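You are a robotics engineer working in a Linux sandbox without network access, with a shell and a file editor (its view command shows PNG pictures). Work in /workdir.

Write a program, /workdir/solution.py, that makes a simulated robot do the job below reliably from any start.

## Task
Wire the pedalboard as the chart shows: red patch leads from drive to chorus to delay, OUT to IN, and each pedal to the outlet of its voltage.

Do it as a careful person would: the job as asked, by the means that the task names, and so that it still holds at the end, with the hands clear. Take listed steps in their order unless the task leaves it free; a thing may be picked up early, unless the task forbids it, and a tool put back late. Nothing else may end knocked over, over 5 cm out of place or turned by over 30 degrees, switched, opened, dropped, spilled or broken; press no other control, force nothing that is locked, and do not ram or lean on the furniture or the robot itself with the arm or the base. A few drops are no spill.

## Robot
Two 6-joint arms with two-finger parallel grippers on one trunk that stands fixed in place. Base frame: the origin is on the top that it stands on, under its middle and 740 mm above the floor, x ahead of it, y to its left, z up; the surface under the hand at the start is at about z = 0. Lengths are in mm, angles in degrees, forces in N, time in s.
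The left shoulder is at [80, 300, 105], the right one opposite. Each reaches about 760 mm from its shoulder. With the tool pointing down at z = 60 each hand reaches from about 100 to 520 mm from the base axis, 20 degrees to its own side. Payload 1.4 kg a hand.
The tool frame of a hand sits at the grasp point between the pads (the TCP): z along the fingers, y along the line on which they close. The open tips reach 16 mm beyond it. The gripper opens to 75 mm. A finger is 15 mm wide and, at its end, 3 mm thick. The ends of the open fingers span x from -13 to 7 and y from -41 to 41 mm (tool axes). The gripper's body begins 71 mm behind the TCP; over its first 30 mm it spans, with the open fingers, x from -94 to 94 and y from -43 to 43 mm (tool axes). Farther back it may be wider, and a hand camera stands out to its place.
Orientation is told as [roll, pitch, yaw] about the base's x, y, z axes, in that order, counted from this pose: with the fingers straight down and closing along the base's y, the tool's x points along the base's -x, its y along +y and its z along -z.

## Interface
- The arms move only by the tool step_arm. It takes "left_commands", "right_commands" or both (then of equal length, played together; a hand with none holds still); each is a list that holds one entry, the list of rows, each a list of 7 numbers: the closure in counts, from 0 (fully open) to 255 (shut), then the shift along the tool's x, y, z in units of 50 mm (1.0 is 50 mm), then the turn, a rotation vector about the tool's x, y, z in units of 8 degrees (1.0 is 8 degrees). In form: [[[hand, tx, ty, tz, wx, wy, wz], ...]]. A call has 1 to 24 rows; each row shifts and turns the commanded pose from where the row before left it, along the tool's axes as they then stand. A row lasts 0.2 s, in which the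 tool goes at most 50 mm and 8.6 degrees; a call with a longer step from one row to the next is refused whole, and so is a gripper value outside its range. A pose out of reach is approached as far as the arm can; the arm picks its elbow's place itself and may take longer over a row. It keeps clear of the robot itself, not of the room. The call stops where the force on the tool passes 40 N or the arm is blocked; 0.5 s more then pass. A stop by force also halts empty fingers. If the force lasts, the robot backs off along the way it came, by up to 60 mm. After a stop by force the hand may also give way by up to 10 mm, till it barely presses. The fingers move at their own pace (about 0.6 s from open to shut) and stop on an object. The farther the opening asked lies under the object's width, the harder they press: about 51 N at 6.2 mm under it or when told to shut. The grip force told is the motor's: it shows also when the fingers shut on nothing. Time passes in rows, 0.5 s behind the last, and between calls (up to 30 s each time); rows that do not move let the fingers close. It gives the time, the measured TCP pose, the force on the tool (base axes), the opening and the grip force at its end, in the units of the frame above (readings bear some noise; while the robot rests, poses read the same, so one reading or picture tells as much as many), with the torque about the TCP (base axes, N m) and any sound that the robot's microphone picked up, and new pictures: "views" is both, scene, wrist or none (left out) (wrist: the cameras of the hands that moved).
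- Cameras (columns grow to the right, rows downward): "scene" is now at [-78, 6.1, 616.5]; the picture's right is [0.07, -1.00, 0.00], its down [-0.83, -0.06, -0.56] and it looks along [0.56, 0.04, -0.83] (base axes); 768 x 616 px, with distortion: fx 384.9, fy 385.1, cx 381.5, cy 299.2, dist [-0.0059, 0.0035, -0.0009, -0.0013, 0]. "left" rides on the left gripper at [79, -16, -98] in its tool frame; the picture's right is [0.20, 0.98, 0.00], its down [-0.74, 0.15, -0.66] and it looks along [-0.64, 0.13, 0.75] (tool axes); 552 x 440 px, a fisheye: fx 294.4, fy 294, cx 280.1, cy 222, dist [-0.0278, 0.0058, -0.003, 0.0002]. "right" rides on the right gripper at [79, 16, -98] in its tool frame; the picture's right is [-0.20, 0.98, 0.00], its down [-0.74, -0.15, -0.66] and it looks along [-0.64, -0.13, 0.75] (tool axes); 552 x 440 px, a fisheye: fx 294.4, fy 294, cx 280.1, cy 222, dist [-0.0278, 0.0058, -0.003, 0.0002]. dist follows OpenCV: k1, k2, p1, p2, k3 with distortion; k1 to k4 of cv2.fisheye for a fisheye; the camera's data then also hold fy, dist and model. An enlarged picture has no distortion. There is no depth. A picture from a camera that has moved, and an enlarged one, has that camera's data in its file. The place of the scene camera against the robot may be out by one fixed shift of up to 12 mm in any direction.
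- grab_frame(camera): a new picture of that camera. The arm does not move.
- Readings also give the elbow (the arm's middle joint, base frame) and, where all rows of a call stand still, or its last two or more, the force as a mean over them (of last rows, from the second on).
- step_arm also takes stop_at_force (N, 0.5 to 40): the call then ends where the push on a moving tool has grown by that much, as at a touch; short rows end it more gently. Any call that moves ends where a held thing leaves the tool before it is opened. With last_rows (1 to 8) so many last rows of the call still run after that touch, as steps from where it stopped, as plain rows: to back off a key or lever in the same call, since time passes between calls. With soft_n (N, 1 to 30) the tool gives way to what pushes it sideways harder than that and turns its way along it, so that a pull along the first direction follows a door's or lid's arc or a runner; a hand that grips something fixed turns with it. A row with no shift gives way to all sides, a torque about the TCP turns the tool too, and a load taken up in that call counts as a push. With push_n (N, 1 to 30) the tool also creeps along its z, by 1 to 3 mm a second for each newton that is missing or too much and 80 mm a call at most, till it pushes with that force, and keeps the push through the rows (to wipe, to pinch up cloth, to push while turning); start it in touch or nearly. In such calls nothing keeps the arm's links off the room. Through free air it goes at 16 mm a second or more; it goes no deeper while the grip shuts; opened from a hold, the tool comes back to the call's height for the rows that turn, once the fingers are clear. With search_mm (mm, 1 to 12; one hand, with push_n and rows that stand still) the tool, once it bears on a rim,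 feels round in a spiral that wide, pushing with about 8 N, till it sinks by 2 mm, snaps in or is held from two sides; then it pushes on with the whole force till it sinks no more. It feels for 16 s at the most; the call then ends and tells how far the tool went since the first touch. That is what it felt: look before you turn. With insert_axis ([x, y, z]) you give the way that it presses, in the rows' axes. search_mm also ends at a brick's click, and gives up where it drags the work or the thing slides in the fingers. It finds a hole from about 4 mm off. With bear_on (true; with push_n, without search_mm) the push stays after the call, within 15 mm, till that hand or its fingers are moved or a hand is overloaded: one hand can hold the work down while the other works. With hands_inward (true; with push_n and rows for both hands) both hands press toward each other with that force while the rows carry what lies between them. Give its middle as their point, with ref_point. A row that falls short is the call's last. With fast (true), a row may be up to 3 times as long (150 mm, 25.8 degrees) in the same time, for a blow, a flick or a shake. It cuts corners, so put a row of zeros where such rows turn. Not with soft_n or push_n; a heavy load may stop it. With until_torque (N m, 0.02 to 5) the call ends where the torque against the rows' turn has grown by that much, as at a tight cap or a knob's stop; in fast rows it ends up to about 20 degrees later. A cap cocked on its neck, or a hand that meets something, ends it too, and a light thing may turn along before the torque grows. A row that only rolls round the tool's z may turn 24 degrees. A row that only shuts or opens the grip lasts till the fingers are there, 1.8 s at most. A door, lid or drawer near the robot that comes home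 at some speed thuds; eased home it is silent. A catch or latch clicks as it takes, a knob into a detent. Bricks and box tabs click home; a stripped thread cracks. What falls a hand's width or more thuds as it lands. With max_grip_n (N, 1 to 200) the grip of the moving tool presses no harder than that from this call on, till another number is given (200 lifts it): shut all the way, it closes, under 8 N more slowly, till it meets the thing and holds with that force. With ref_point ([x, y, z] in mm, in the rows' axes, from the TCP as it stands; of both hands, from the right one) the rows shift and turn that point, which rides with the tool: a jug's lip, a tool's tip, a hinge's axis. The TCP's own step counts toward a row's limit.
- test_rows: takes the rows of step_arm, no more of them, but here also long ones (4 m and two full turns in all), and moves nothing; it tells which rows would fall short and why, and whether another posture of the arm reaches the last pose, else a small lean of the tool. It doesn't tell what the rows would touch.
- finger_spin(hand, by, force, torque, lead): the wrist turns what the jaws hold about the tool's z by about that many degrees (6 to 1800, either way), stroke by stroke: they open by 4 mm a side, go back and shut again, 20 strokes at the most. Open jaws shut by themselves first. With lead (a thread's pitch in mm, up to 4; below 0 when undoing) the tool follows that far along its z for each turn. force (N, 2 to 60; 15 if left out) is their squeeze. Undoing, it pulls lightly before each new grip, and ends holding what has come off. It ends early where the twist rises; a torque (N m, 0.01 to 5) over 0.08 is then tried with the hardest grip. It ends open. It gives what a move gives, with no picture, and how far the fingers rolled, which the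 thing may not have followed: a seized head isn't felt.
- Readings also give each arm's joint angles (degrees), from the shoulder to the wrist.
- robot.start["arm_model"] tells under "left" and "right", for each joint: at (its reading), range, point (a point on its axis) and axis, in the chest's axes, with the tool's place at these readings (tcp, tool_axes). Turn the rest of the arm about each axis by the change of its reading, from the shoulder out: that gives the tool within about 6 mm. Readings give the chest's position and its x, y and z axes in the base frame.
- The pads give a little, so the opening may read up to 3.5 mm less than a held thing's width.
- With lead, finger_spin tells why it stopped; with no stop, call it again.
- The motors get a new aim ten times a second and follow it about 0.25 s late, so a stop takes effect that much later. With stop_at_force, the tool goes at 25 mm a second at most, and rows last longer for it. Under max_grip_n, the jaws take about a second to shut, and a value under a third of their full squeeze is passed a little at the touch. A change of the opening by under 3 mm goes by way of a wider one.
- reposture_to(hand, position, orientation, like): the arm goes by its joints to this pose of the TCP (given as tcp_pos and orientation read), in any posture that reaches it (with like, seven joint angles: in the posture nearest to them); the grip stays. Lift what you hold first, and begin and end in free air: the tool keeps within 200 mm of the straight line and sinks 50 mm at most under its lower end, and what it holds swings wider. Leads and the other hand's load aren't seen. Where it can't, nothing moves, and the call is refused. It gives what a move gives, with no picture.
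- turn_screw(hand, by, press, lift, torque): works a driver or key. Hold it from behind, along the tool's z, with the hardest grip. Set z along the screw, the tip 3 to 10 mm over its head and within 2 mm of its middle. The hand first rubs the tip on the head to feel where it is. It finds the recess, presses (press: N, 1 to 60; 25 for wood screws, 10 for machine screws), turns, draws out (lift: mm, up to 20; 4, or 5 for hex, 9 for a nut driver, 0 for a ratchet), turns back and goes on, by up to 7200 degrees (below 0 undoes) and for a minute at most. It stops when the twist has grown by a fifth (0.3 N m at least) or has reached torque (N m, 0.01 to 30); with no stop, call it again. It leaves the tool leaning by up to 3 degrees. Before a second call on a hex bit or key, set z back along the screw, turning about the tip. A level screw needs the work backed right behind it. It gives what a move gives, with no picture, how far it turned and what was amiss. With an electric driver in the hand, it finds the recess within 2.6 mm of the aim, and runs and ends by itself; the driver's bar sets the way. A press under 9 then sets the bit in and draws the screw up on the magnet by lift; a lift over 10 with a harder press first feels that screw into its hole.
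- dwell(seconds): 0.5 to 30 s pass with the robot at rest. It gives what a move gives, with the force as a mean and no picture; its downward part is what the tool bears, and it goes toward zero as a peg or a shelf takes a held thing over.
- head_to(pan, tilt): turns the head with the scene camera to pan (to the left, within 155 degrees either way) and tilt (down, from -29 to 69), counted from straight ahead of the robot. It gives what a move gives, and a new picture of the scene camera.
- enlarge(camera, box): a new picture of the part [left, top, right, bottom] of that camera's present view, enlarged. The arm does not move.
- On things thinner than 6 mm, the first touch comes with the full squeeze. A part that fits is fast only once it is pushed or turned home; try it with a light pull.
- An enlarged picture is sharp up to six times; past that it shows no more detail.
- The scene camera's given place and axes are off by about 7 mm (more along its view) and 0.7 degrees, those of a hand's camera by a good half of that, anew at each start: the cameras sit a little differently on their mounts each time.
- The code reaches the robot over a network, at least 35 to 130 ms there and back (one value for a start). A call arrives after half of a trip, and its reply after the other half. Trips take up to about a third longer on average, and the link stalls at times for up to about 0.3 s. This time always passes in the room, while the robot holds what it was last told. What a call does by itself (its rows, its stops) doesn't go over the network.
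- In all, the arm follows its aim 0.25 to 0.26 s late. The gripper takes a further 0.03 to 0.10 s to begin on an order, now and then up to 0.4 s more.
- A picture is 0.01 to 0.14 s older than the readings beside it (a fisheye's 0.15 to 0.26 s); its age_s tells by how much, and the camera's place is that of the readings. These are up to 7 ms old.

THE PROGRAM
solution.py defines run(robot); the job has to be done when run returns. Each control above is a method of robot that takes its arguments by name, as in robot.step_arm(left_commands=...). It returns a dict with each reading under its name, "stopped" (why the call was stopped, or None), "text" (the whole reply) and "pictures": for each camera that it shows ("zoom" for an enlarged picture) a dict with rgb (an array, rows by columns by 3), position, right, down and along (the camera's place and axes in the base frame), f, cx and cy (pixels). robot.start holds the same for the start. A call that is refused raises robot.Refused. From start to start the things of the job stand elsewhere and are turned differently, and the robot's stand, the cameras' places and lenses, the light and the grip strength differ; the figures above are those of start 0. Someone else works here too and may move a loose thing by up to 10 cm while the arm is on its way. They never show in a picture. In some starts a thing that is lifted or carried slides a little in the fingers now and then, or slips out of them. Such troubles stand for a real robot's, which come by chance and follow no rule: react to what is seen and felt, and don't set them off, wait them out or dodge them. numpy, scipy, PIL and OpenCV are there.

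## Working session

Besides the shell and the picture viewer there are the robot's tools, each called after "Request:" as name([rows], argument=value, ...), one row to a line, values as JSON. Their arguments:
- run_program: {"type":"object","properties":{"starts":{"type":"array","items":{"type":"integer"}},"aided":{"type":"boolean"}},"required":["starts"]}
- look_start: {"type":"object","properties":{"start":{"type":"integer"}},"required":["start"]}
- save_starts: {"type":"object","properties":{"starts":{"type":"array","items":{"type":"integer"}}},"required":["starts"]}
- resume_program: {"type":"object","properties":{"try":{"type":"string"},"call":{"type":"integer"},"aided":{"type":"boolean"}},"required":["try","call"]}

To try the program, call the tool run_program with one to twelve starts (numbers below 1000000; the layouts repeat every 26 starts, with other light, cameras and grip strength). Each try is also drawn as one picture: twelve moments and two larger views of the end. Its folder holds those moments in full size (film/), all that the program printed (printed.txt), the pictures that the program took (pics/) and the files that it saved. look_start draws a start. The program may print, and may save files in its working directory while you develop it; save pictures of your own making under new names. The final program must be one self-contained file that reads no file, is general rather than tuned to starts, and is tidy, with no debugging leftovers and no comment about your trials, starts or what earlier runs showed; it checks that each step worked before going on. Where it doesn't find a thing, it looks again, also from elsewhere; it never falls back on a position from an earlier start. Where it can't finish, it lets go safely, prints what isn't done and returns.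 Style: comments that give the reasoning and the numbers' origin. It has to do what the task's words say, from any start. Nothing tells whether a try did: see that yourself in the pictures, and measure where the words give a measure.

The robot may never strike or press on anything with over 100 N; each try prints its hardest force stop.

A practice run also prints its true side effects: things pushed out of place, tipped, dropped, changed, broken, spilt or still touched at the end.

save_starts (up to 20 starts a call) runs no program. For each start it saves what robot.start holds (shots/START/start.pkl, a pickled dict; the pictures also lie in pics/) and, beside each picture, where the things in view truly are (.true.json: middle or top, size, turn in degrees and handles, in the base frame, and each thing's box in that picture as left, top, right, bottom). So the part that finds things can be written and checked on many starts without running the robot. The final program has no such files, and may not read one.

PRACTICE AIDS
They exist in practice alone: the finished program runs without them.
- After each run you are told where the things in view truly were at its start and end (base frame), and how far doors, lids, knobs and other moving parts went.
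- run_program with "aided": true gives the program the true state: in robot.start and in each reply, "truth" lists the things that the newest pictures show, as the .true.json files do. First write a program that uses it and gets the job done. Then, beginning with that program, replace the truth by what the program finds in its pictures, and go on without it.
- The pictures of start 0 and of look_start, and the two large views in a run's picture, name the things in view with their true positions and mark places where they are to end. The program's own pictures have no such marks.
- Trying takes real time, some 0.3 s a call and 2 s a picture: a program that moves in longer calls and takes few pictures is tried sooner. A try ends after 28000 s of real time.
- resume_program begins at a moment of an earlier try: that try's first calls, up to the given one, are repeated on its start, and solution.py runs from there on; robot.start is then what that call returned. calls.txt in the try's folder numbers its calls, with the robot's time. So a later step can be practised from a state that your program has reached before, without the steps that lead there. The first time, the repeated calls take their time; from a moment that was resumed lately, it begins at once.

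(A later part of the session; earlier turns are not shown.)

View /workdir/v/a.png

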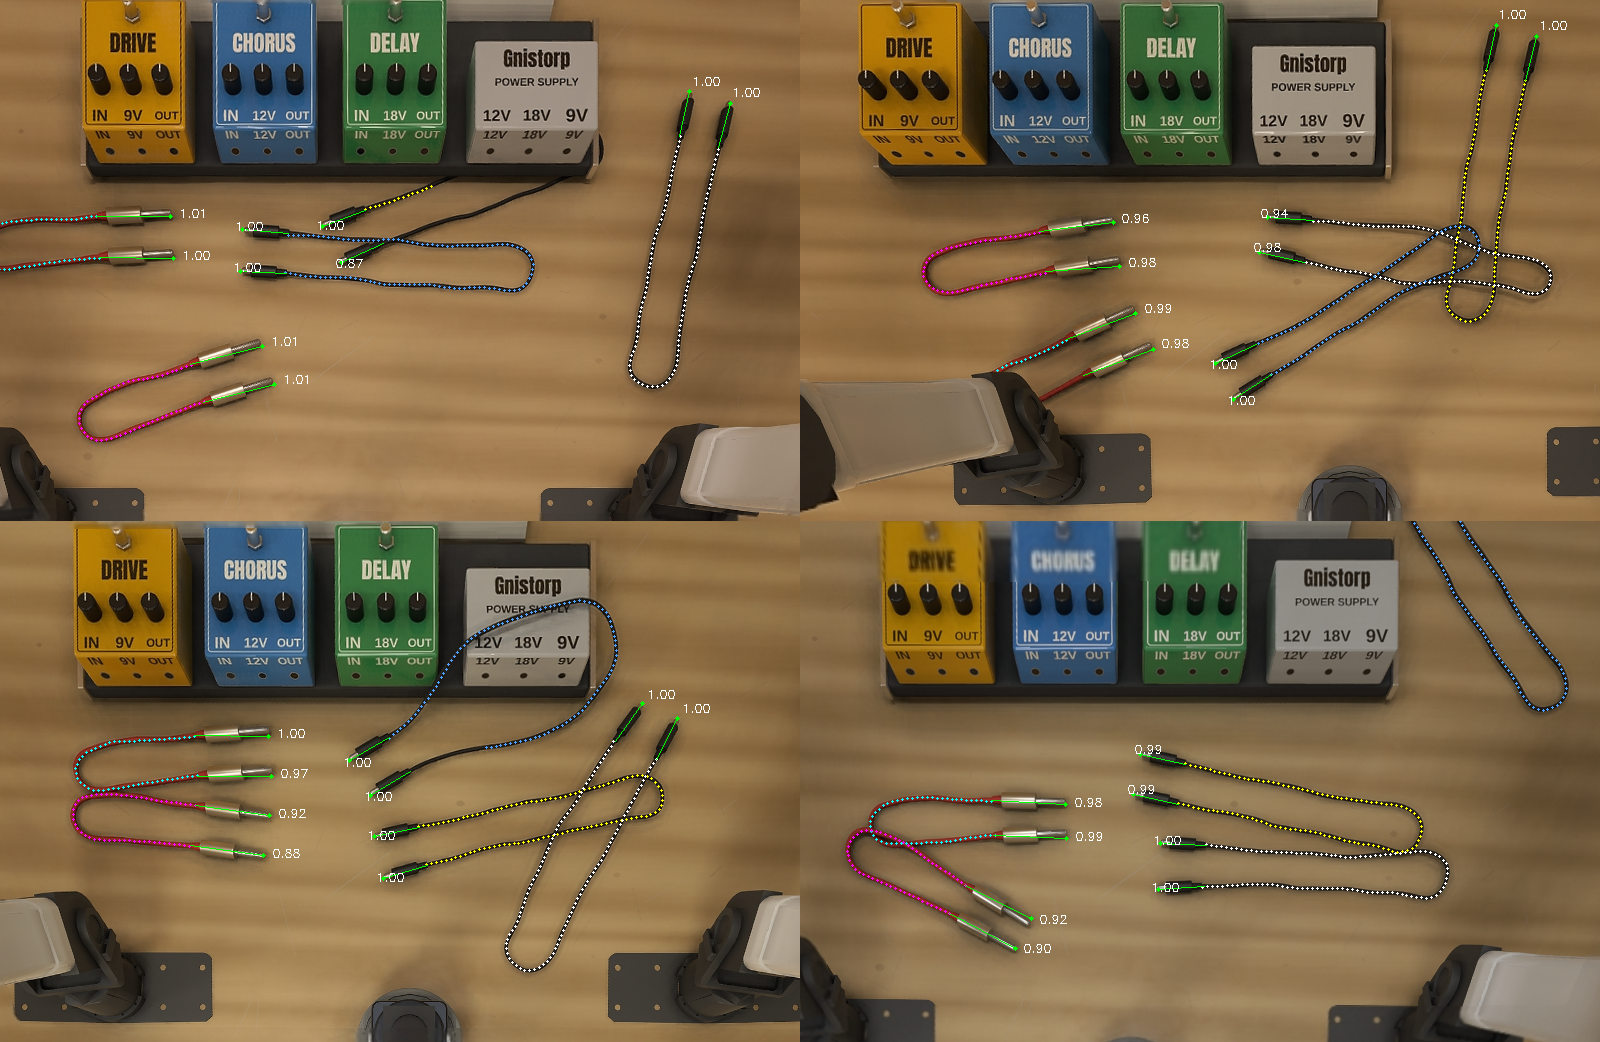

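```bash
cd /workdir; ls; ls runs; wc -l src/*.py; cat src/10_view.py src/20_board.py
```

```text
all_src.py
cam.py
d2.py
dev.py
e.py
e0.py
ex.py
exp_common.py
kin.py
pics
rec.py
runs
shots
solution.py
src
start0
t1.py
t2.py
t3.py
t4.py
t5.py
t6.py
t7.py
t8.py
v
003_start0
004_start0
005_start0
006_start0
007_start0
008_start0
009_start0
010_start0
011_start0
012_start26
012_start27
012_start28
012_start29
012_start30
012_start31
012_start32
012_start33
012_start34
012_start35
012_start36
012_start37
  118 src/10_view.py
  165 src/20_board.py
  192 src/30_arm.py
  146 src/40_plug.py
  216 src/50_table.py
  837 total
import itertools

import cv2
import numpy as np
from scipy.optimize import least_squares
from scipy.spatial.transform import Rotation

X, Y, Z = np.eye(3)


def unit(v):
    return v / (np.linalg.norm(v, axis=-1, keepdims=True) + 1e-12)


def turn(rotvec_deg):
    return Rotation.from_rotvec(np.array(rotvec_deg, float), degrees=True).as_matrix()


def turn_of(R):
    return Rotation.from_matrix(R).as_rotvec(degrees=True)


class Pose:
    """A rigid placement: R holds the axes as columns, p the origin."""

    def __init__(self, R=np.eye(3), p=np.zeros(3)):
        self.R, self.p = np.array(R, float), np.array(p, float)

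    def __matmul__(self, other):
        return Pose(self.R @ other.R, self(other.p))

    def __call__(self, points):
        return np.asarray(points, float) @ self.R.T + self.p

    def inv(self):
        return Pose(self.R.T, -self.R.T @ self.p)

    def nudged(self, d):
        """Shifted by d[:3] mm and turned about its own origin by d[3:] degrees (outer axes)."""
        return Pose(turn(d[3:]) @ self.R, self.p + d[:3])

    def shifted(self, d):
        return Pose(self.R, self.p + d)

    def minus(self, other):
        return np.r_[self.p - other.p, turn_of(self.R @ other.R.T)]


class View:
    """A picture with its lens, and the camera's pose: as told by the robot, and as believed."""

    def __init__(self, pic):
        self.rgb = np.asarray(pic["rgb"], np.float32)
        self.f, self.fy = pic["f"], pic.get("fy", pic["f"])
        self.cx, self.cy = pic["cx"], pic["cy"]
        self.dist, self.fisheye = pic.get("dist"), pic.get("model") == "fisheye"
        axes = np.array([pic["right"], pic["down"], pic["along"]]).T
        self.told = Pose(Rotation.from_matrix(axes).as_matrix(), pic["position"])
        self.pose = self.told

    def lens(self, c):
        """Pixels of points given in the camera's axes."""
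        x, y, z, d = c[..., 0], c[..., 1], c[..., 2], self.dist
        if self.fisheye:
            r = np.hypot(x, y) + 1e-9
            t = np.arctan2(r, z)
            t2 = t * t
            k = t * (1 + t2 * (d[0] + t2 * (d[1] + t2 * (d[2] + t2 * d[3])))) / r
            x, y = x * k, y * k
        else:
            z = np.maximum(z, 1e-3)
            x, y = x / z, y / z
            if d is not None:
                r2 = x * x + y * y
                k = 1 + r2 * (d[0] + r2 * (d[1] + r2 * d[4]))
                x, y = (x * k + 2 * d[2] * x * y + d[3] * (r2 + 2 * x * x),
                        y * k + 2 * d[3] * x * y + d[2] * (r2 + 2 * y * y))
        return np.stack([self.f * x + self.cx, self.fy * y + self.cy], -1)

    def pixels(self, points, pose=None):
        return self.lens((pose or self.pose).inv()(points))

    def inside(self, px, margin=0):
        h, w = self.rgb.shape[:2]
        u, v = px[..., 0], px[..., 1]
        ok = (u >= margin) & (u <= w - 1 - margin) & (v >= margin) & (v <= h - 1 - margin)
        if self.fisheye:                          # the corners beyond the image circle are black
            ok &= np.hypot(u - self.cx, v - self.cy) < 0.97 * self.f - margin
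        return ok

    def sample(self, points, image=None):
        """The picture's values at a 2-D grid of points; NaN where it doesn't reach."""
        px = self.pixels(points).astype(np.float32)
        out = cv2.remap(self.rgb if image is None else image, px[..., 0], px[..., 1], cv2.INTER_LINEAR)
        out[~self.inside(px)] = np.nan
        return out


def grid(centre, a, b, half_a, half_b, step):
    """Points of a flat patch: columns run along a, rows along b."""
    u = np.arange(-round(half_a / step), round(half_a / step) + 1) * step
    v = np.arange(-round(half_b / step), round(half_b / step) + 1) * step
    return np.asarray(centre, float) + u[None, :, None] * a + v[:, None, None] * b


def peak(score):
    """Highest value of a 2-D map, and its place (column, row) from the middle, between pixels."""
    r, c = np.unravel_index(np.argmax(score), score.shape)
    h, w = score.shape
    if not (0 < r < h - 1 and 0 < c < w - 1):
        return -1.0, np.zeros(2)

    def vertex(a, b, c_):
        return 0.5 * (a - c_) / min(a - 2 * b + c_, -1e-9)
    return score[r, c], np.array([c - (w - 1) / 2 + vertex(*score[r, c - 1:c + 2]),
                                  r - (h - 1) / 2 + vertex(*score[r - 1:r + 2, c])])


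# ---------------------------------------------------------------------------------------------
# The pedalboard. All work is planned in its frame: the origin is on the table under the middle
# of the boxes' front plane, x runs into the sockets, y to the left, z up. The sizes are the
# product's, measured in enlarged pictures against its overall length of 502 mm.
# ---------------------------------------------------------------------------------------------
DECK = 25.0                                       # top of the board under the boxes
SOCKET_Z = 39.0
#         name      middle y  half width  depth  top   socket pitch
BOXES = {"drive": (187.0, 47.0, 114.0, 63.0, 30.0),
         "chorus": (69.0, 47.0, 114.0, 63.0, 30.0),
         "delay": (-49.0, 47.0, 114.0, 63.0, 30.0),
         "supply": (-177.0, 56.0, 80.0, 63.0, 36.0)}
PEDALS = ("drive", "chorus", "delay")
IN, POWER, OUT = 0, 1, 2                          # a pedal's sockets from left to right
SOCKETS = {(name, k): np.array([0.0, y + (1 - k) * pitch, SOCKET_Z])
           for name, (y, _, _, _, pitch) in BOXES.items() for k in range(3)}
STEP = 0.25                                       # mm per pixel of a rectified patch


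def colour_maps(rgb):
    """How yellow, blue and green each pixel is (0 to 1), whatever the light's cast."""
    r, g, b = np.moveaxis(rgb + 4, -1, 0)
    top = rgb.max(-1)
    yellow = np.clip((0.34 - b / r) / 0.1, 0, 1) * (g > 0.5 * r) * (g < 1.1 * r) * (top > 50)
    blue = np.clip((b / r - 1.35) / 0.3, 0, 1) * (b > g) * (top > 50)
    green = np.clip((g / np.maximum(r, b) - 1.15) / 0.15, 0, 1) * (top > 40)
    return np.stack([yellow, blue, green]).astype(np.float32)


def colour_model():
    """Points on the pedals and just around them, the colour map (index) to read at each, and a
    weight: above zero where that colour should show, below zero where it should not."""
    model = []
    for kind, name in enumerate(PEDALS):
        y, half, depth, top, _ = BOXES[name]
        for dy in np.linspace(2 - half, half - 2, 9):
            for x, z, w in ((0, DECK + 2, 1), (0, DECK + 7, 1), (0, DECK - 2, -1), (0, DECK - 7, -1),
                            (0, top - 17, 1), (22, top, 0.5), (depth - 5, top, 0.5), (depth + 5, top, -0.5)):
                model.append((x, y + dy, z, kind, w))
        for side in (-1, 1):
            for z in (DECK + 2, DECK + 5, DECK + 8):
                model += [(0, y + side * (half + dy), z, kind, -np.sign(dy)) for dy in (-6, -2, 2, 6)]
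    model = np.array(model)
    return model[:, :3], model[:, 3].astype(int), model[:, 4] / model[:, 4].clip(0).sum()


def find_board(view):
    """The board's frame in the frame of the view's pose, to about 10 mm: the place on the table
    where a yellow, a blue and a green box stand side by side. None if there is none."""
    step, best = 4.0, (0.5, None)
    for yaw in range(-30, 31, 6):
        axes = turn(yaw * Z)
        plane = grid([450, 0, BOXES["drive"][3]], axes[:, 1], axes[:, 0], 640, 280, step)
        maps = colour_maps(np.nan_to_num(view.sample(plane)))
        fits = []
        for name, colour in zip(PEDALS, maps):    # a box of that colour, with less of it all round
            y, half, depth = np.array(BOXES[name][:3]) / step
            inner = cv2.blur(colour, (int(2 * half), int(depth)))
            outer = cv2.blur(colour, (int(2 * half) + 10, int(depth) + 10))
            fits.append(np.roll(2 * inner - outer, (-round(depth / 2 - 4), -round(y)), (0, 1)).clip(0))
        score = np.prod(fits, 0) ** (1 / 3)
        at = np.unravel_index(score.argmax(), score.shape)
        if score[at] > best[0]:
            best = score[at], Pose(axes, plane[at] * [1, 1, 0])
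    return best[1]


def coarse_register(view, spread_mm, spread_deg):
    """Move the camera's pose till the coloured boxes fall on their colours (a cross-entropy
    search). Returns the share of the model's points that then agree."""
    maps = np.stack([cv2.GaussianBlur(m, (0, 0), 1.2) for m in colour_maps(view.rgb)])
    points, kinds, weight = colour_model()
    rng = np.random.default_rng(0)
    sigma = np.r_[np.ones(3) * spread_mm, np.ones(3) * spread_deg]
    mean, cov = np.zeros(6), np.diag(sigma ** 2)
    for _ in range(18):
        d = rng.multivariate_normal(mean, cov, 500)
        px = view.lens((points - (view.pose.p + d[:, None, :3])) @ (turn(d[:, 3:]) @ view.pose.R))
        ok = view.inside(px)
        u, v = np.moveaxis(np.rint(px * ok[..., None]).astype(int), -1, 0)
        agree = (maps[kinds, v, u] * ok) @ weight
        best = d[np.argsort(0.004 * ((d / sigma) ** 2).sum(1) - agree)[:50]]
        mean, cov = best.mean(0), 1.3 * np.cov(best.T) + np.diag((0.02 * sigma) ** 2)
    view.pose = view.pose.nudged(mean)
    return agree.max()


def hole_template():
    """A socket as it looks from the front: a dark disc of about 6.5 mm in a bright face."""
    r = np.linalg.norm(grid(np.zeros(3), Y, Z, 6.5, 6.5, STEP), axis=-1)
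    return cv2.GaussianBlur((r > 3.2).astype(np.float32), (0, 0), 0.4 / STEP)


class Mark:
    """A flat patch of the board with a known look, which a camera can find again."""

    def __init__(self, centre, a, b, look, socket=None):
        self.centre, self.a, self.b, self.look, self.socket = np.array(centre, float), a, b, look, socket

    def find(self, view, reach, image):
        """Where the patch shows in the picture (pixel), looking up to reach mm around."""
        h, w = self.look.shape
        patch = view.sample(grid(self.centre, self.a, self.b, (w // 2) * STEP + reach,
                                 (h // 2) * STEP + reach, STEP), image)
        if np.isnan(patch).mean() > 0.25:
            return None
        patch[np.isnan(patch)] = np.nanmedian(patch)
        value, shift = peak(cv2.matchTemplate(patch, self.look, cv2.TM_CCOEFF_NORMED))
        if value < 0.8:
            return None
        return view.pixels(self.centre + STEP * (shift[0] * self.a + shift[1] * self.b))


HOLES = [Mark(p - 0.5 * X, Y, Z, hole_template(), key) for key, p in SOCKETS.items()]   # rims stand proud


def tones(view):
    """One grey picture for holes and one for print. Holes are dark in the strongest colour
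    channel; the print is white or black, which stands out best in red on every box."""
    return np.ascontiguousarray(view.rgb.max(-1)), np.ascontiguousarray(view.rgb[..., 0])


def register(views, marks, prior_mm, prior_deg, reaches=(6, 2.5)):
    """Refine the common pose of pictures from one camera place by the marks that they show.
    The believed pose counts as a weak measurement. Returns the marks found, and their pixels."""
    start, found = views[0].pose, []
    sigma = np.r_[np.ones(3) * prior_mm, np.ones(3) * prior_deg]
    images = [tones(v) for v in views]
    d = np.zeros(6)
    for reach in reaches:
        found = [(v, m, px) for v, (holes, ink) in zip(views, images) for m in marks
                 for px in [m.find(v, reach, holes if m.socket else ink)] if px is not None]
        if len(found) < 3:
            break

        def misses(d_):                           # in mm at the mark's distance
            pose = start.nudged(d_)
            return np.array([(v.pixels(m.centre, pose) - px) * np.linalg.norm(m.centre - pose.p) / v.f
                             for v, m, px in found])
        for scale in (5, 1.5):                    # marks are good to about 0.2 mm
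            d = least_squares(lambda d_: np.r_[misses(d_).ravel() / 0.2, d_ / sigma], d,
                              loss="cauchy", f_scale=scale).x
        found = [f for f, miss in zip(found, misses(d)) if np.linalg.norm(miss) < 0.9]
        for v in views:
            v.pose = start.nudged(d)
    return found


def print_marks(views):
    """The printed labels as the scene camera shows them now, to be found by the hand cameras.
    They stay in sight when the sockets are filled."""
    spots = []
    for (name, _), p in SOCKETS.items():
        spots.append(((0, p[1], SOCKET_Z + 17.5), Y, Z, 13, 5.5))
        spots.append(((11.0, p[1], BOXES[name][3]), Y, X, 13, 7))
    marks = []
    for centre, a, b, half_a, half_b in spots:
        for view in views:
            look = view.sample(grid(centre, a, b, half_a, half_b, STEP), tones(view)[1])
            if not np.isnan(look).any():
                marks.append(Mark(centre, a, b, cv2.GaussianBlur(look, (0, 0), 0.3 / STEP)))
                break
    return marks
```

```bash
cd /workdir; cat src/30_arm.py src/40_plug.py
```

```text
# ---------------------------------------------------------------------------------------------
# The arms
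# ---------------------------------------------------------------------------------------------
JOINTS = [0, 1, 3, 4, 5, 6]                       # the third of the seven readings is no joint
DOWN = np.diag([-1.0, 1.0, -1.0])                 # the tool's axes at orientation [0, 0, 0]
OPEN = 75.0
STIFFNESS = np.array([80, 80, 80, 10, 10, 10.0])  # N m per radian: read torque against the joints' lag


def tool_pose(p, yaw=0.0, pitch=0.0, roll=0.0):
    """The tool heading along yaw, its fingers pitched that way, and rolled about that heading."""
    return Pose(turn(yaw * Z) @ turn(roll * X) @ turn(-pitch * Y) @ DOWN, p)


class Chain:
    """An arm's kinematics from robot.start["arm_model"], in the base frame."""

    def __init__(self, start, side):
        model, chest = start["arm_model"][side], np.array(start["chest position"])
        self.rest, self.limits = np.array(model["at"])[JOINTS], np.array(model["range"])[JOINTS]
        self.points = np.array(model["point"])[JOINTS] + chest
        self.axes = unit(np.array(model["axis"])[JOINTS])
        self.tool = Pose(Rotation.from_matrix(np.array(model["tool_axes"]).T).as_matrix(), model["tcp"] + chest)

    def frames(self, q):
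        """The tool's pose, and each joint's axis and a point on it."""
        R, t, axes, points = np.eye(3), np.zeros(3), [], []
        for axis, point, step in zip(self.axes, self.points, turn(self.axes * (q - self.rest)[:, None])):
            axes.append(R @ axis)
            points.append(R @ point + t)
            t, R = t + R @ (point - step @ point), R @ step
        return Pose(R, t) @ self.tool, np.array(axes), np.array(points)

    def pose(self, q):
        return self.frames(q)[0]

    def solve(self, goal, q):
        """Joint angles for a pose by Newton steps from q; None if there are none."""
        q = np.array(q, float)
        for _ in range(25):
            pose, axes, points = self.frames(q)
            miss = goal.minus(pose)
            if np.abs(miss).max() < 0.005:
                return q
            jacobian = np.vstack([np.radians(np.cross(axes, pose.p - points)).T, axes.T])
            step = np.linalg.lstsq(jacobian, miss, rcond=None)[0]
            q += step * min(1, 30 / np.abs(step).max())
        return None

    def slack(self, q):
        """Degrees left to the nearest joint limit."""
        return min((q - self.limits[:, 0]).min(), (self.limits[:, 1] - q).min())


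class Arm:
    """One arm, moved in the board's frame.

    The readings are those of the motors, so the true pose is modelled as the read joints plus an
    offset each, on a base that stands a little off; every sight of the board refines both.
    Friction lets each joint rest up to `lag` degrees behind its command, so commands lead by
    that much in the direction of travel."""

    def __init__(self, robot, side, base):
        self.robot, self.side, self.base = robot, side, base
        self.chain = Chain(robot.start, side)
        self.lag = np.array([0.25, 0.85, 0.85, 0.65, 0.57, 0.55])      # refined by every free move
        self.errors = np.zeros(9)                 # six joint offsets, then the base's shift
        self.sights = []
        self.opening = OPEN
        self.take(robot.start)
        self.bias = np.zeros(6)
        self.restart()
        self.mount = self.read.inv() @ View(robot.start["pictures"][side]).told

    def restart(self):
        self.command, self.aim, self.lead, self.load = self.read, self.q, np.zeros(6), np.zeros(6)

    def take(self, reply):
        """Note a reply's readings. Joints come from the pose, which is told more finely."""
        get = lambda name: np.array(reply[f"{self.side}_{name}"], float)
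        self.read = Pose(Rotation.from_euler("xyz", get("orientation"), degrees=True).as_matrix() @ DOWN,
                         get("tcp_pos"))
        self.q = self.chain.solve(self.read, get("joint angles")[JOINTS])
        if self.q is None:
            self.q = get("joint angles")[JOINTS]
        self.gap, self.force = float(get("finger_gap")), self.base.R @ get("force")
        self.reply = reply

    def pose_at(self, q, errors=None):
        errors = self.errors if errors is None else errors
        return (self.base @ self.chain.pose(q + errors[:6])).shifted(errors[6:])

    @property
    def pose(self):
        return self.pose_at(self.q)

    def joints_for(self, pose, near=None):
        """The readings at which the tool truly has this pose; None if it can't."""
        goal = self.base.inv() @ pose.shifted(-self.errors[6:])
        if near is None:                          # start from the resting posture, swung that way
            near = self.chain.rest.copy()
            wrist = goal([-44, 0, -165]) - self.chain.points[0]
            swing = np.degrees(np.arctan2(wrist[1], wrist[0]))
            heading = np.degrees(np.arctan2(-goal.R[1, 0], -goal.R[0, 0]))
            near[0] = swing * self.chain.axes[0, 2]
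            near[5] = ((heading - swing + 180) % 360 - 180) * np.sign(self.chain.axes[5, 2])
        q = self.chain.solve(goal, near)
        return None if q is None else q - self.errors[:6]

    def learn(self, camera):
        """Refit the errors to all true camera poses seen so far (each good to 1 mm, 0.4 degrees)."""
        self.sights.append((self.q, camera))
        prior = np.array([1, 1, 1, 2, 2, 3, 8, 8, 3.0])

        def misses(errors):
            return np.concatenate([(self.pose_at(q, errors) @ self.mount).minus(seen) / [1, 1, 1, .4, .4, .4]
                                   for q, seen in self.sights[-12:]] + [errors / prior])
        self.errors = least_squares(misses, self.errors, loss="soft_l1", max_nfev=8).x

    def rows_to(self, goal):
        """Rows that take the command to a base-frame pose, within a row's 50 mm and 8.6 degrees."""
        step = self.command.inv() @ goal
        spin = turn_of(step.R)
        n = int(max(1, np.ceil(np.linalg.norm(step.p) / 49), np.ceil(np.linalg.norm(spin) / 8.5)))
        self.command = goal
        return [[self.closure(), *(turn(spin * k / n).T @ step.p / n / 50), *(spin / n / 8)] for k in range(n)]

    def closure(self):
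        return round(255 * (1 - self.opening / OPEN))

    def still(self, n):
        return [[self.closure(), 0, 0, 0, 0, 0, 0]] * n

    def play(self, rows, look=False, **options):
        """Run rows, 24 to a call. Returns why the arm stopped early, or None."""
        for k in range(0, len(rows), 24):
            part = [[float(x) for x in row] for row in rows[k:k + 24]]
            views = {"views": "wrist"} if look and k + 24 >= len(rows) else {}
            self.take(self.robot.step_arm(**{self.side + "_commands": [part]}, **views, **options))
            if self.reply["stopped"]:
                self.restart()                    # a stop leaves the command where the arm is
                return self.reply["stopped"]
        return None

    def give(self, q, force, point):
        """How far (degrees) the soft joints give when the tool pushes with `force` at `point`."""
        pose, axes, points = self.chain.frames(q)
        return np.degrees(np.cross(axes, pose(point) - points) @ (self.base.R.T @ force) / 1000 / STIFFNESS)

    def move(self, *goals, speed=35.0, rest=2, push=None, **options):
        """Go through poses in straight lines, at `speed` mm a row, and rest for some rows.
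        push: a force and its point (tool axes) that the tool is to exert at the end."""
        path = [self.aim]
        for goal in goals:
            q0, p0 = path[-1], self.pose_at(path[-1]).p
            q1 = self.joints_for(goal)
            if q1 is None:
                raise OutOfReach
            n = int(max(1, np.ceil(np.linalg.norm(goal.p - p0) / speed), np.ceil(np.abs(q1 - q0).max() / 7)))
            for t in np.arange(1, n + 1) / n:     # turning as the joints would keeps within their limits
                blend = q0 + t * (q1 - q0)
                q = self.joints_for(Pose(self.pose_at(blend).R, p0 + t * (goal.p - p0)), blend)
                path.append(blend if q is None or self.chain.slack(q) < 1 else q)
        load = np.zeros(6) if push is None else self.give(path[-1], *push)
        path += [path[-1]] * int(np.abs(load - self.load).max() / 2.5 + 2 - len(path))
        rows, first = [], self.q
        for before, q, part in zip(path, path[1:], np.linspace(self.load, load, len(path))[1:]):
            self.lead = np.where(np.abs(q - before) > 0.02, np.sign(q - before), self.lead)
            rows += self.rows_to(self.chain.pose(q + part + self.lead * self.lag + self.bias))
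        self.aim, self.load = path[-1], load
        stopped = self.play(rows + self.still(rest), **options)
        if push is None and not stopped and rest >= 2:
            miss = ((self.aim - first) * self.lead > 0.5) * np.clip(self.aim - self.q, -0.3, 0.3)
            self.lag += 0.15 * miss * self.lead
            self.bias += 0.25 * miss
        return stopped

    def grip(self, opening, **options):
        self.opening = opening
        return self.play(self.still(2), **options)

    def view(self, picture=None):
        """The hand camera's picture, with the pose that the arm's model gives it."""
        view = View(picture or self.robot.grab_frame(camera=self.side)["pictures"][self.side])
        view.pose = self.pose @ self.mount
        return view


class OutOfReach(Exception):
    """No posture of the arm gives the pose."""


# ---------------------------------------------------------------------------------------------
# Plugs as the hand cameras see them. A plug's pose has its origin at the tip, and x pointing
# the way it goes in. Sizes in mm, measured in enlarged pictures.
# ---------------------------------------------------------------------------------------------
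class Kind:
    def __init__(self, name, pin, pin_radius, body, radius, boot_radii, cable_radius, cable, home):
        self.name, self.pin, self.body, self.radius, self.cable_radius = name, pin, body, radius, cable_radius
        self.back, self.length = pin + body, pin + body + 10.0
        self.home = home                          # how deep its tip goes into a socket
        self.cable = cable                        # its length between the boots
        # radius against distance from the tip: chamfered pin, body, rubber boot
        self.profile = np.array([(0, pin_radius - 1.3), (1.8, pin_radius), (pin, pin_radius), (pin + 0.2, radius),
                                 (self.back - 0.3, radius), (self.back, boot_radii[0]),
                                 (self.length, boot_radii[1]), (self.length + 0.1, cable_radius)])

    def radius_at(self, s):
        return np.interp(s, *self.profile.T, left=0)


PATCH = Kind("patch", 30.0, 3.1, 34.0, 6.85, (4.1, 3.15), 2.3, 268.0, 25.0)
BARREL = Kind("power", 10.0, 2.7, 26.0, 5.4, (3.3, 2.4), 1.7, 520.0, 9.0)
CORNER = np.array([6.0, 0.0, 16.0])               # between the fingertips' corners on the camera's side (tool axes)


def plug_pose(tip, yaw, rise=0.0):
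    return Pose(turn(yaw * Z) @ turn(-rise * Y), tip)


def heading(v):
    return np.degrees(np.arctan2(v[1], v[0]))


def outline(kind, eye):
    """The plug's edges as seen from `eye` (in the plug's axes): points, tangents, and weights."""
    u = unit(eye * [0, 1, 1])
    v = np.cross(X, u)
    ring = lambda a: np.cos(a) * u + np.sin(a) * v
    edges = []
    for (s0, r0), (s1, r1) in zip(kind.profile, kind.profile[1:]):
        for s in np.arange(s0 + 0.8, s1, 2.0):    # the flanks
            r = r0 + (r1 - r0) * (s - s0) / (s1 - s0)
            for side in (-1, 1):
                edges.append((*(r * ring(side * np.arccos(r / (eye @ u))) - s * X), *X, 0.6))
    behind = eye[0] < -kind.length
    for k, arc, weight in ((1, 0, 1.2), (3, 0, 1.0), (4, np.pi, 1.0), (5, 0, 0.7), (6, 0, 0.5)):
        s, r = kind.profile[k]                    # the rims: of each the half that shows as an edge
        for a in arc + (0 if behind else np.pi) + np.linspace(-1.3, 1.3, 13):
            edges.append((*(r * ring(a) - s * X), *ring(a + np.pi / 2), weight))
    edges = np.array(edges)
    ray = edges[:, None, :3] + unit(eye - edges[:, :3])[:, None] * np.arange(0.5, 40, 0.5)[:, None]
    shows = (np.linalg.norm(ray[..., 1:], axis=-1) > kind.radius_at(-ray[..., 0]) - 0.15).all(1)
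    return edges[shows, :3], edges[shows, 3:6], edges[shows, 6]


def behind_fingers(points, eye, gap):
    """Which points (tool axes) the fingers hide: each is a wedge that widens away from its tip."""
    ray = points[:, None] + unit(eye - points)[:, None] * np.arange(1, 70, 1.0)[:, None]
    x, y, up = ray[..., 0], np.abs(ray[..., 1]) - gap / 2, CORNER[2] - ray[..., 2]
    return ((up > 0) & (y > 0) & (y < 3 + 0.4 * up) & (x < CORNER[0] + 0.3 * up) & (x > -1 - 0.75 * up)).any(1)


def edge_maps(rgb, px_per_mm):
    """Strength of edges in eight directions, from 0 to 1; brightness and its changes count little."""
    image = cv2.GaussianBlur(np.log(rgb + 12), (0, 0), max(0.8, 0.12 * px_per_mm))
    gx, gy = (cv2.Sobel(image, cv2.CV_32F, *d) * px_per_mm / 8 for d in ((1, 0), (0, 1)))
    xx, yy, xy = (gx * gx).mean(-1), (gy * gy).mean(-1), (gx * gy).mean(-1)
    maps = []
    for a in np.arange(8) * np.pi / 8:
        c, s = np.cos(a), np.sin(a)
        across = np.sqrt(np.maximum(xx * c * c + 2 * xy * c * s + yy * s * s, 0))
        along = np.sqrt(np.maximum(xx * s * s - 2 * xy * c * s + yy * c * c, 0))
        g = np.maximum(across - along, 0)
        maps.append(g / (g + 0.3))
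    return np.array(maps, np.float32)


def fit_plug(view, kind, guess, sigma, tool, gap):
    """The plug's pose that lays its outline on the picture's edges, searched around a guess.
    sigma: the guess's spread along the plug's x, y, z (mm) and in rise and heading (degrees).
    Returns the pose and the mean edge strength along the outline."""
    px_per_mm = view.f / np.linalg.norm(guess.p - view.pose.p)
    sharp = edge_maps(view.rgb, px_per_mm)
    widened = {mm: np.array([cv2.GaussianBlur(cv2.dilate(m, np.ones((2 * round(mm * px_per_mm / 2) + 1,) * 2)),
                                              (0, 0), mm * px_per_mm / 2) for m in sharp]) for mm in (1.0, 0.4)}
    pivot = -(kind.pin + kind.body / 2) * X
    rng, sigma = np.random.default_rng(0), np.array(sigma, float)

    def placed(d):
        R = turn(np.c_[np.zeros(len(d)), -d[:, 3], d[:, 4]])
        return guess.R @ R, guess(pivot + d[:, :3] - R @ pivot)

    def search(mean, cov, maps, count, rounds):
        R, p = placed(mean[None])
        pose = Pose(R[0], p[0])
        points, tangents, weight = outline(kind, pose.inv()(view.pose.p))
        weight = weight * ~behind_fingers((tool.inv() @ pose)(points), tool.inv()(view.pose.p), gap)
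        way = view.pixels(pose(points + 0.1 * tangents)) - view.pixels(pose(points))
        bins = np.rint(np.arctan2(way[:, 0], -way[:, 1]) / (np.pi / 8)).astype(int) % 8
        for _ in range(rounds):
            d = rng.multivariate_normal(mean, cov, count)
            R, p = placed(d)
            px = view.pixels(points @ R.transpose(0, 2, 1) + p[:, None])
            ok = view.inside(px)
            u, v = np.moveaxis(np.rint(px * ok[..., None]).astype(int), -1, 0)
            strength = (maps[bins, v, u] * ok) @ weight / max(weight.sum(), 1)
            score = strength - 0.004 * ((d / sigma) ** 2).sum(1)
            order = np.argsort(-score)[:25]
            mean, cov = d[order].mean(0), 1.5 * np.cov(d[order].T) + np.diag((0.015 * sigma) ** 2)
        return score[order[0]], strength[order[0]], mean, cov

    results = []
    for slide in (0, -1, 1, -2, 2):               # rims can be taken for one another, so start at several places
        mean, cov = slide * 0.8 * sigma * [1, 0, 0, 0, 0], np.diag((sigma * [0.5, 1, 1, 1, 1]) ** 2)
        for maps, count, rounds in ((widened[1.0], 700, 3), (widened[0.4], 300, 3), (sharp, 200, 5)):
            score, strength, mean, cov = search(mean, cov, maps, count, rounds)
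        results.append((score, strength, mean))
    _, strength, mean = max(results, key=lambda r: r[0])
    R, p = placed(mean[None])
    return Pose(R[0], p[0]), strength


def fingertip_shift(view, gap):
    """How far the fingertips show from where they should be, in a picture whose pose is in tool
    axes; their known distance gives the depth. None if they aren't seen against a plain ground."""
    tips = []
    for side in (-1, 1):
        centre = CORNER + side * (gap / 2 + 1.5) * Y      # a tip is 3 mm thick
        out = unit(np.cross(Y, centre - view.pose.p))
        points = grid(centre, Y, out * np.sign(out[2]), 11, 11, 0.1)
        image = np.nan_to_num(view.sample(points).max(-1))
        dark = image < (np.percentile(image[:30], 5) + np.median(image[-80:])) / 2
        labels = cv2.connectedComponents(dark.astype(np.uint8))[1]
        if not dark[0].any():
            return None
        rows, cols = np.nonzero(labels == np.bincount(labels[0][dark[0]]).argmax())
        end = cols[(rows > rows.max() - 12) & (rows < rows.max() - 4)]
        if rows.max() > len(image) - 5 or not len(end) or np.ptp(end) > 45:
            return None
        tips.append(points[rows.max(), 0] + 0.1 * end.mean() * Y)
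    span = tips[1] - tips[0]
    shift = view.pose.p + (np.mean(tips, 0) - view.pose.p) * (gap + 3) / np.linalg.norm(span) - CORNER
    return shift if np.hypot(span[0], span[2]) < 2 and np.linalg.norm(shift) < 14 else None
```

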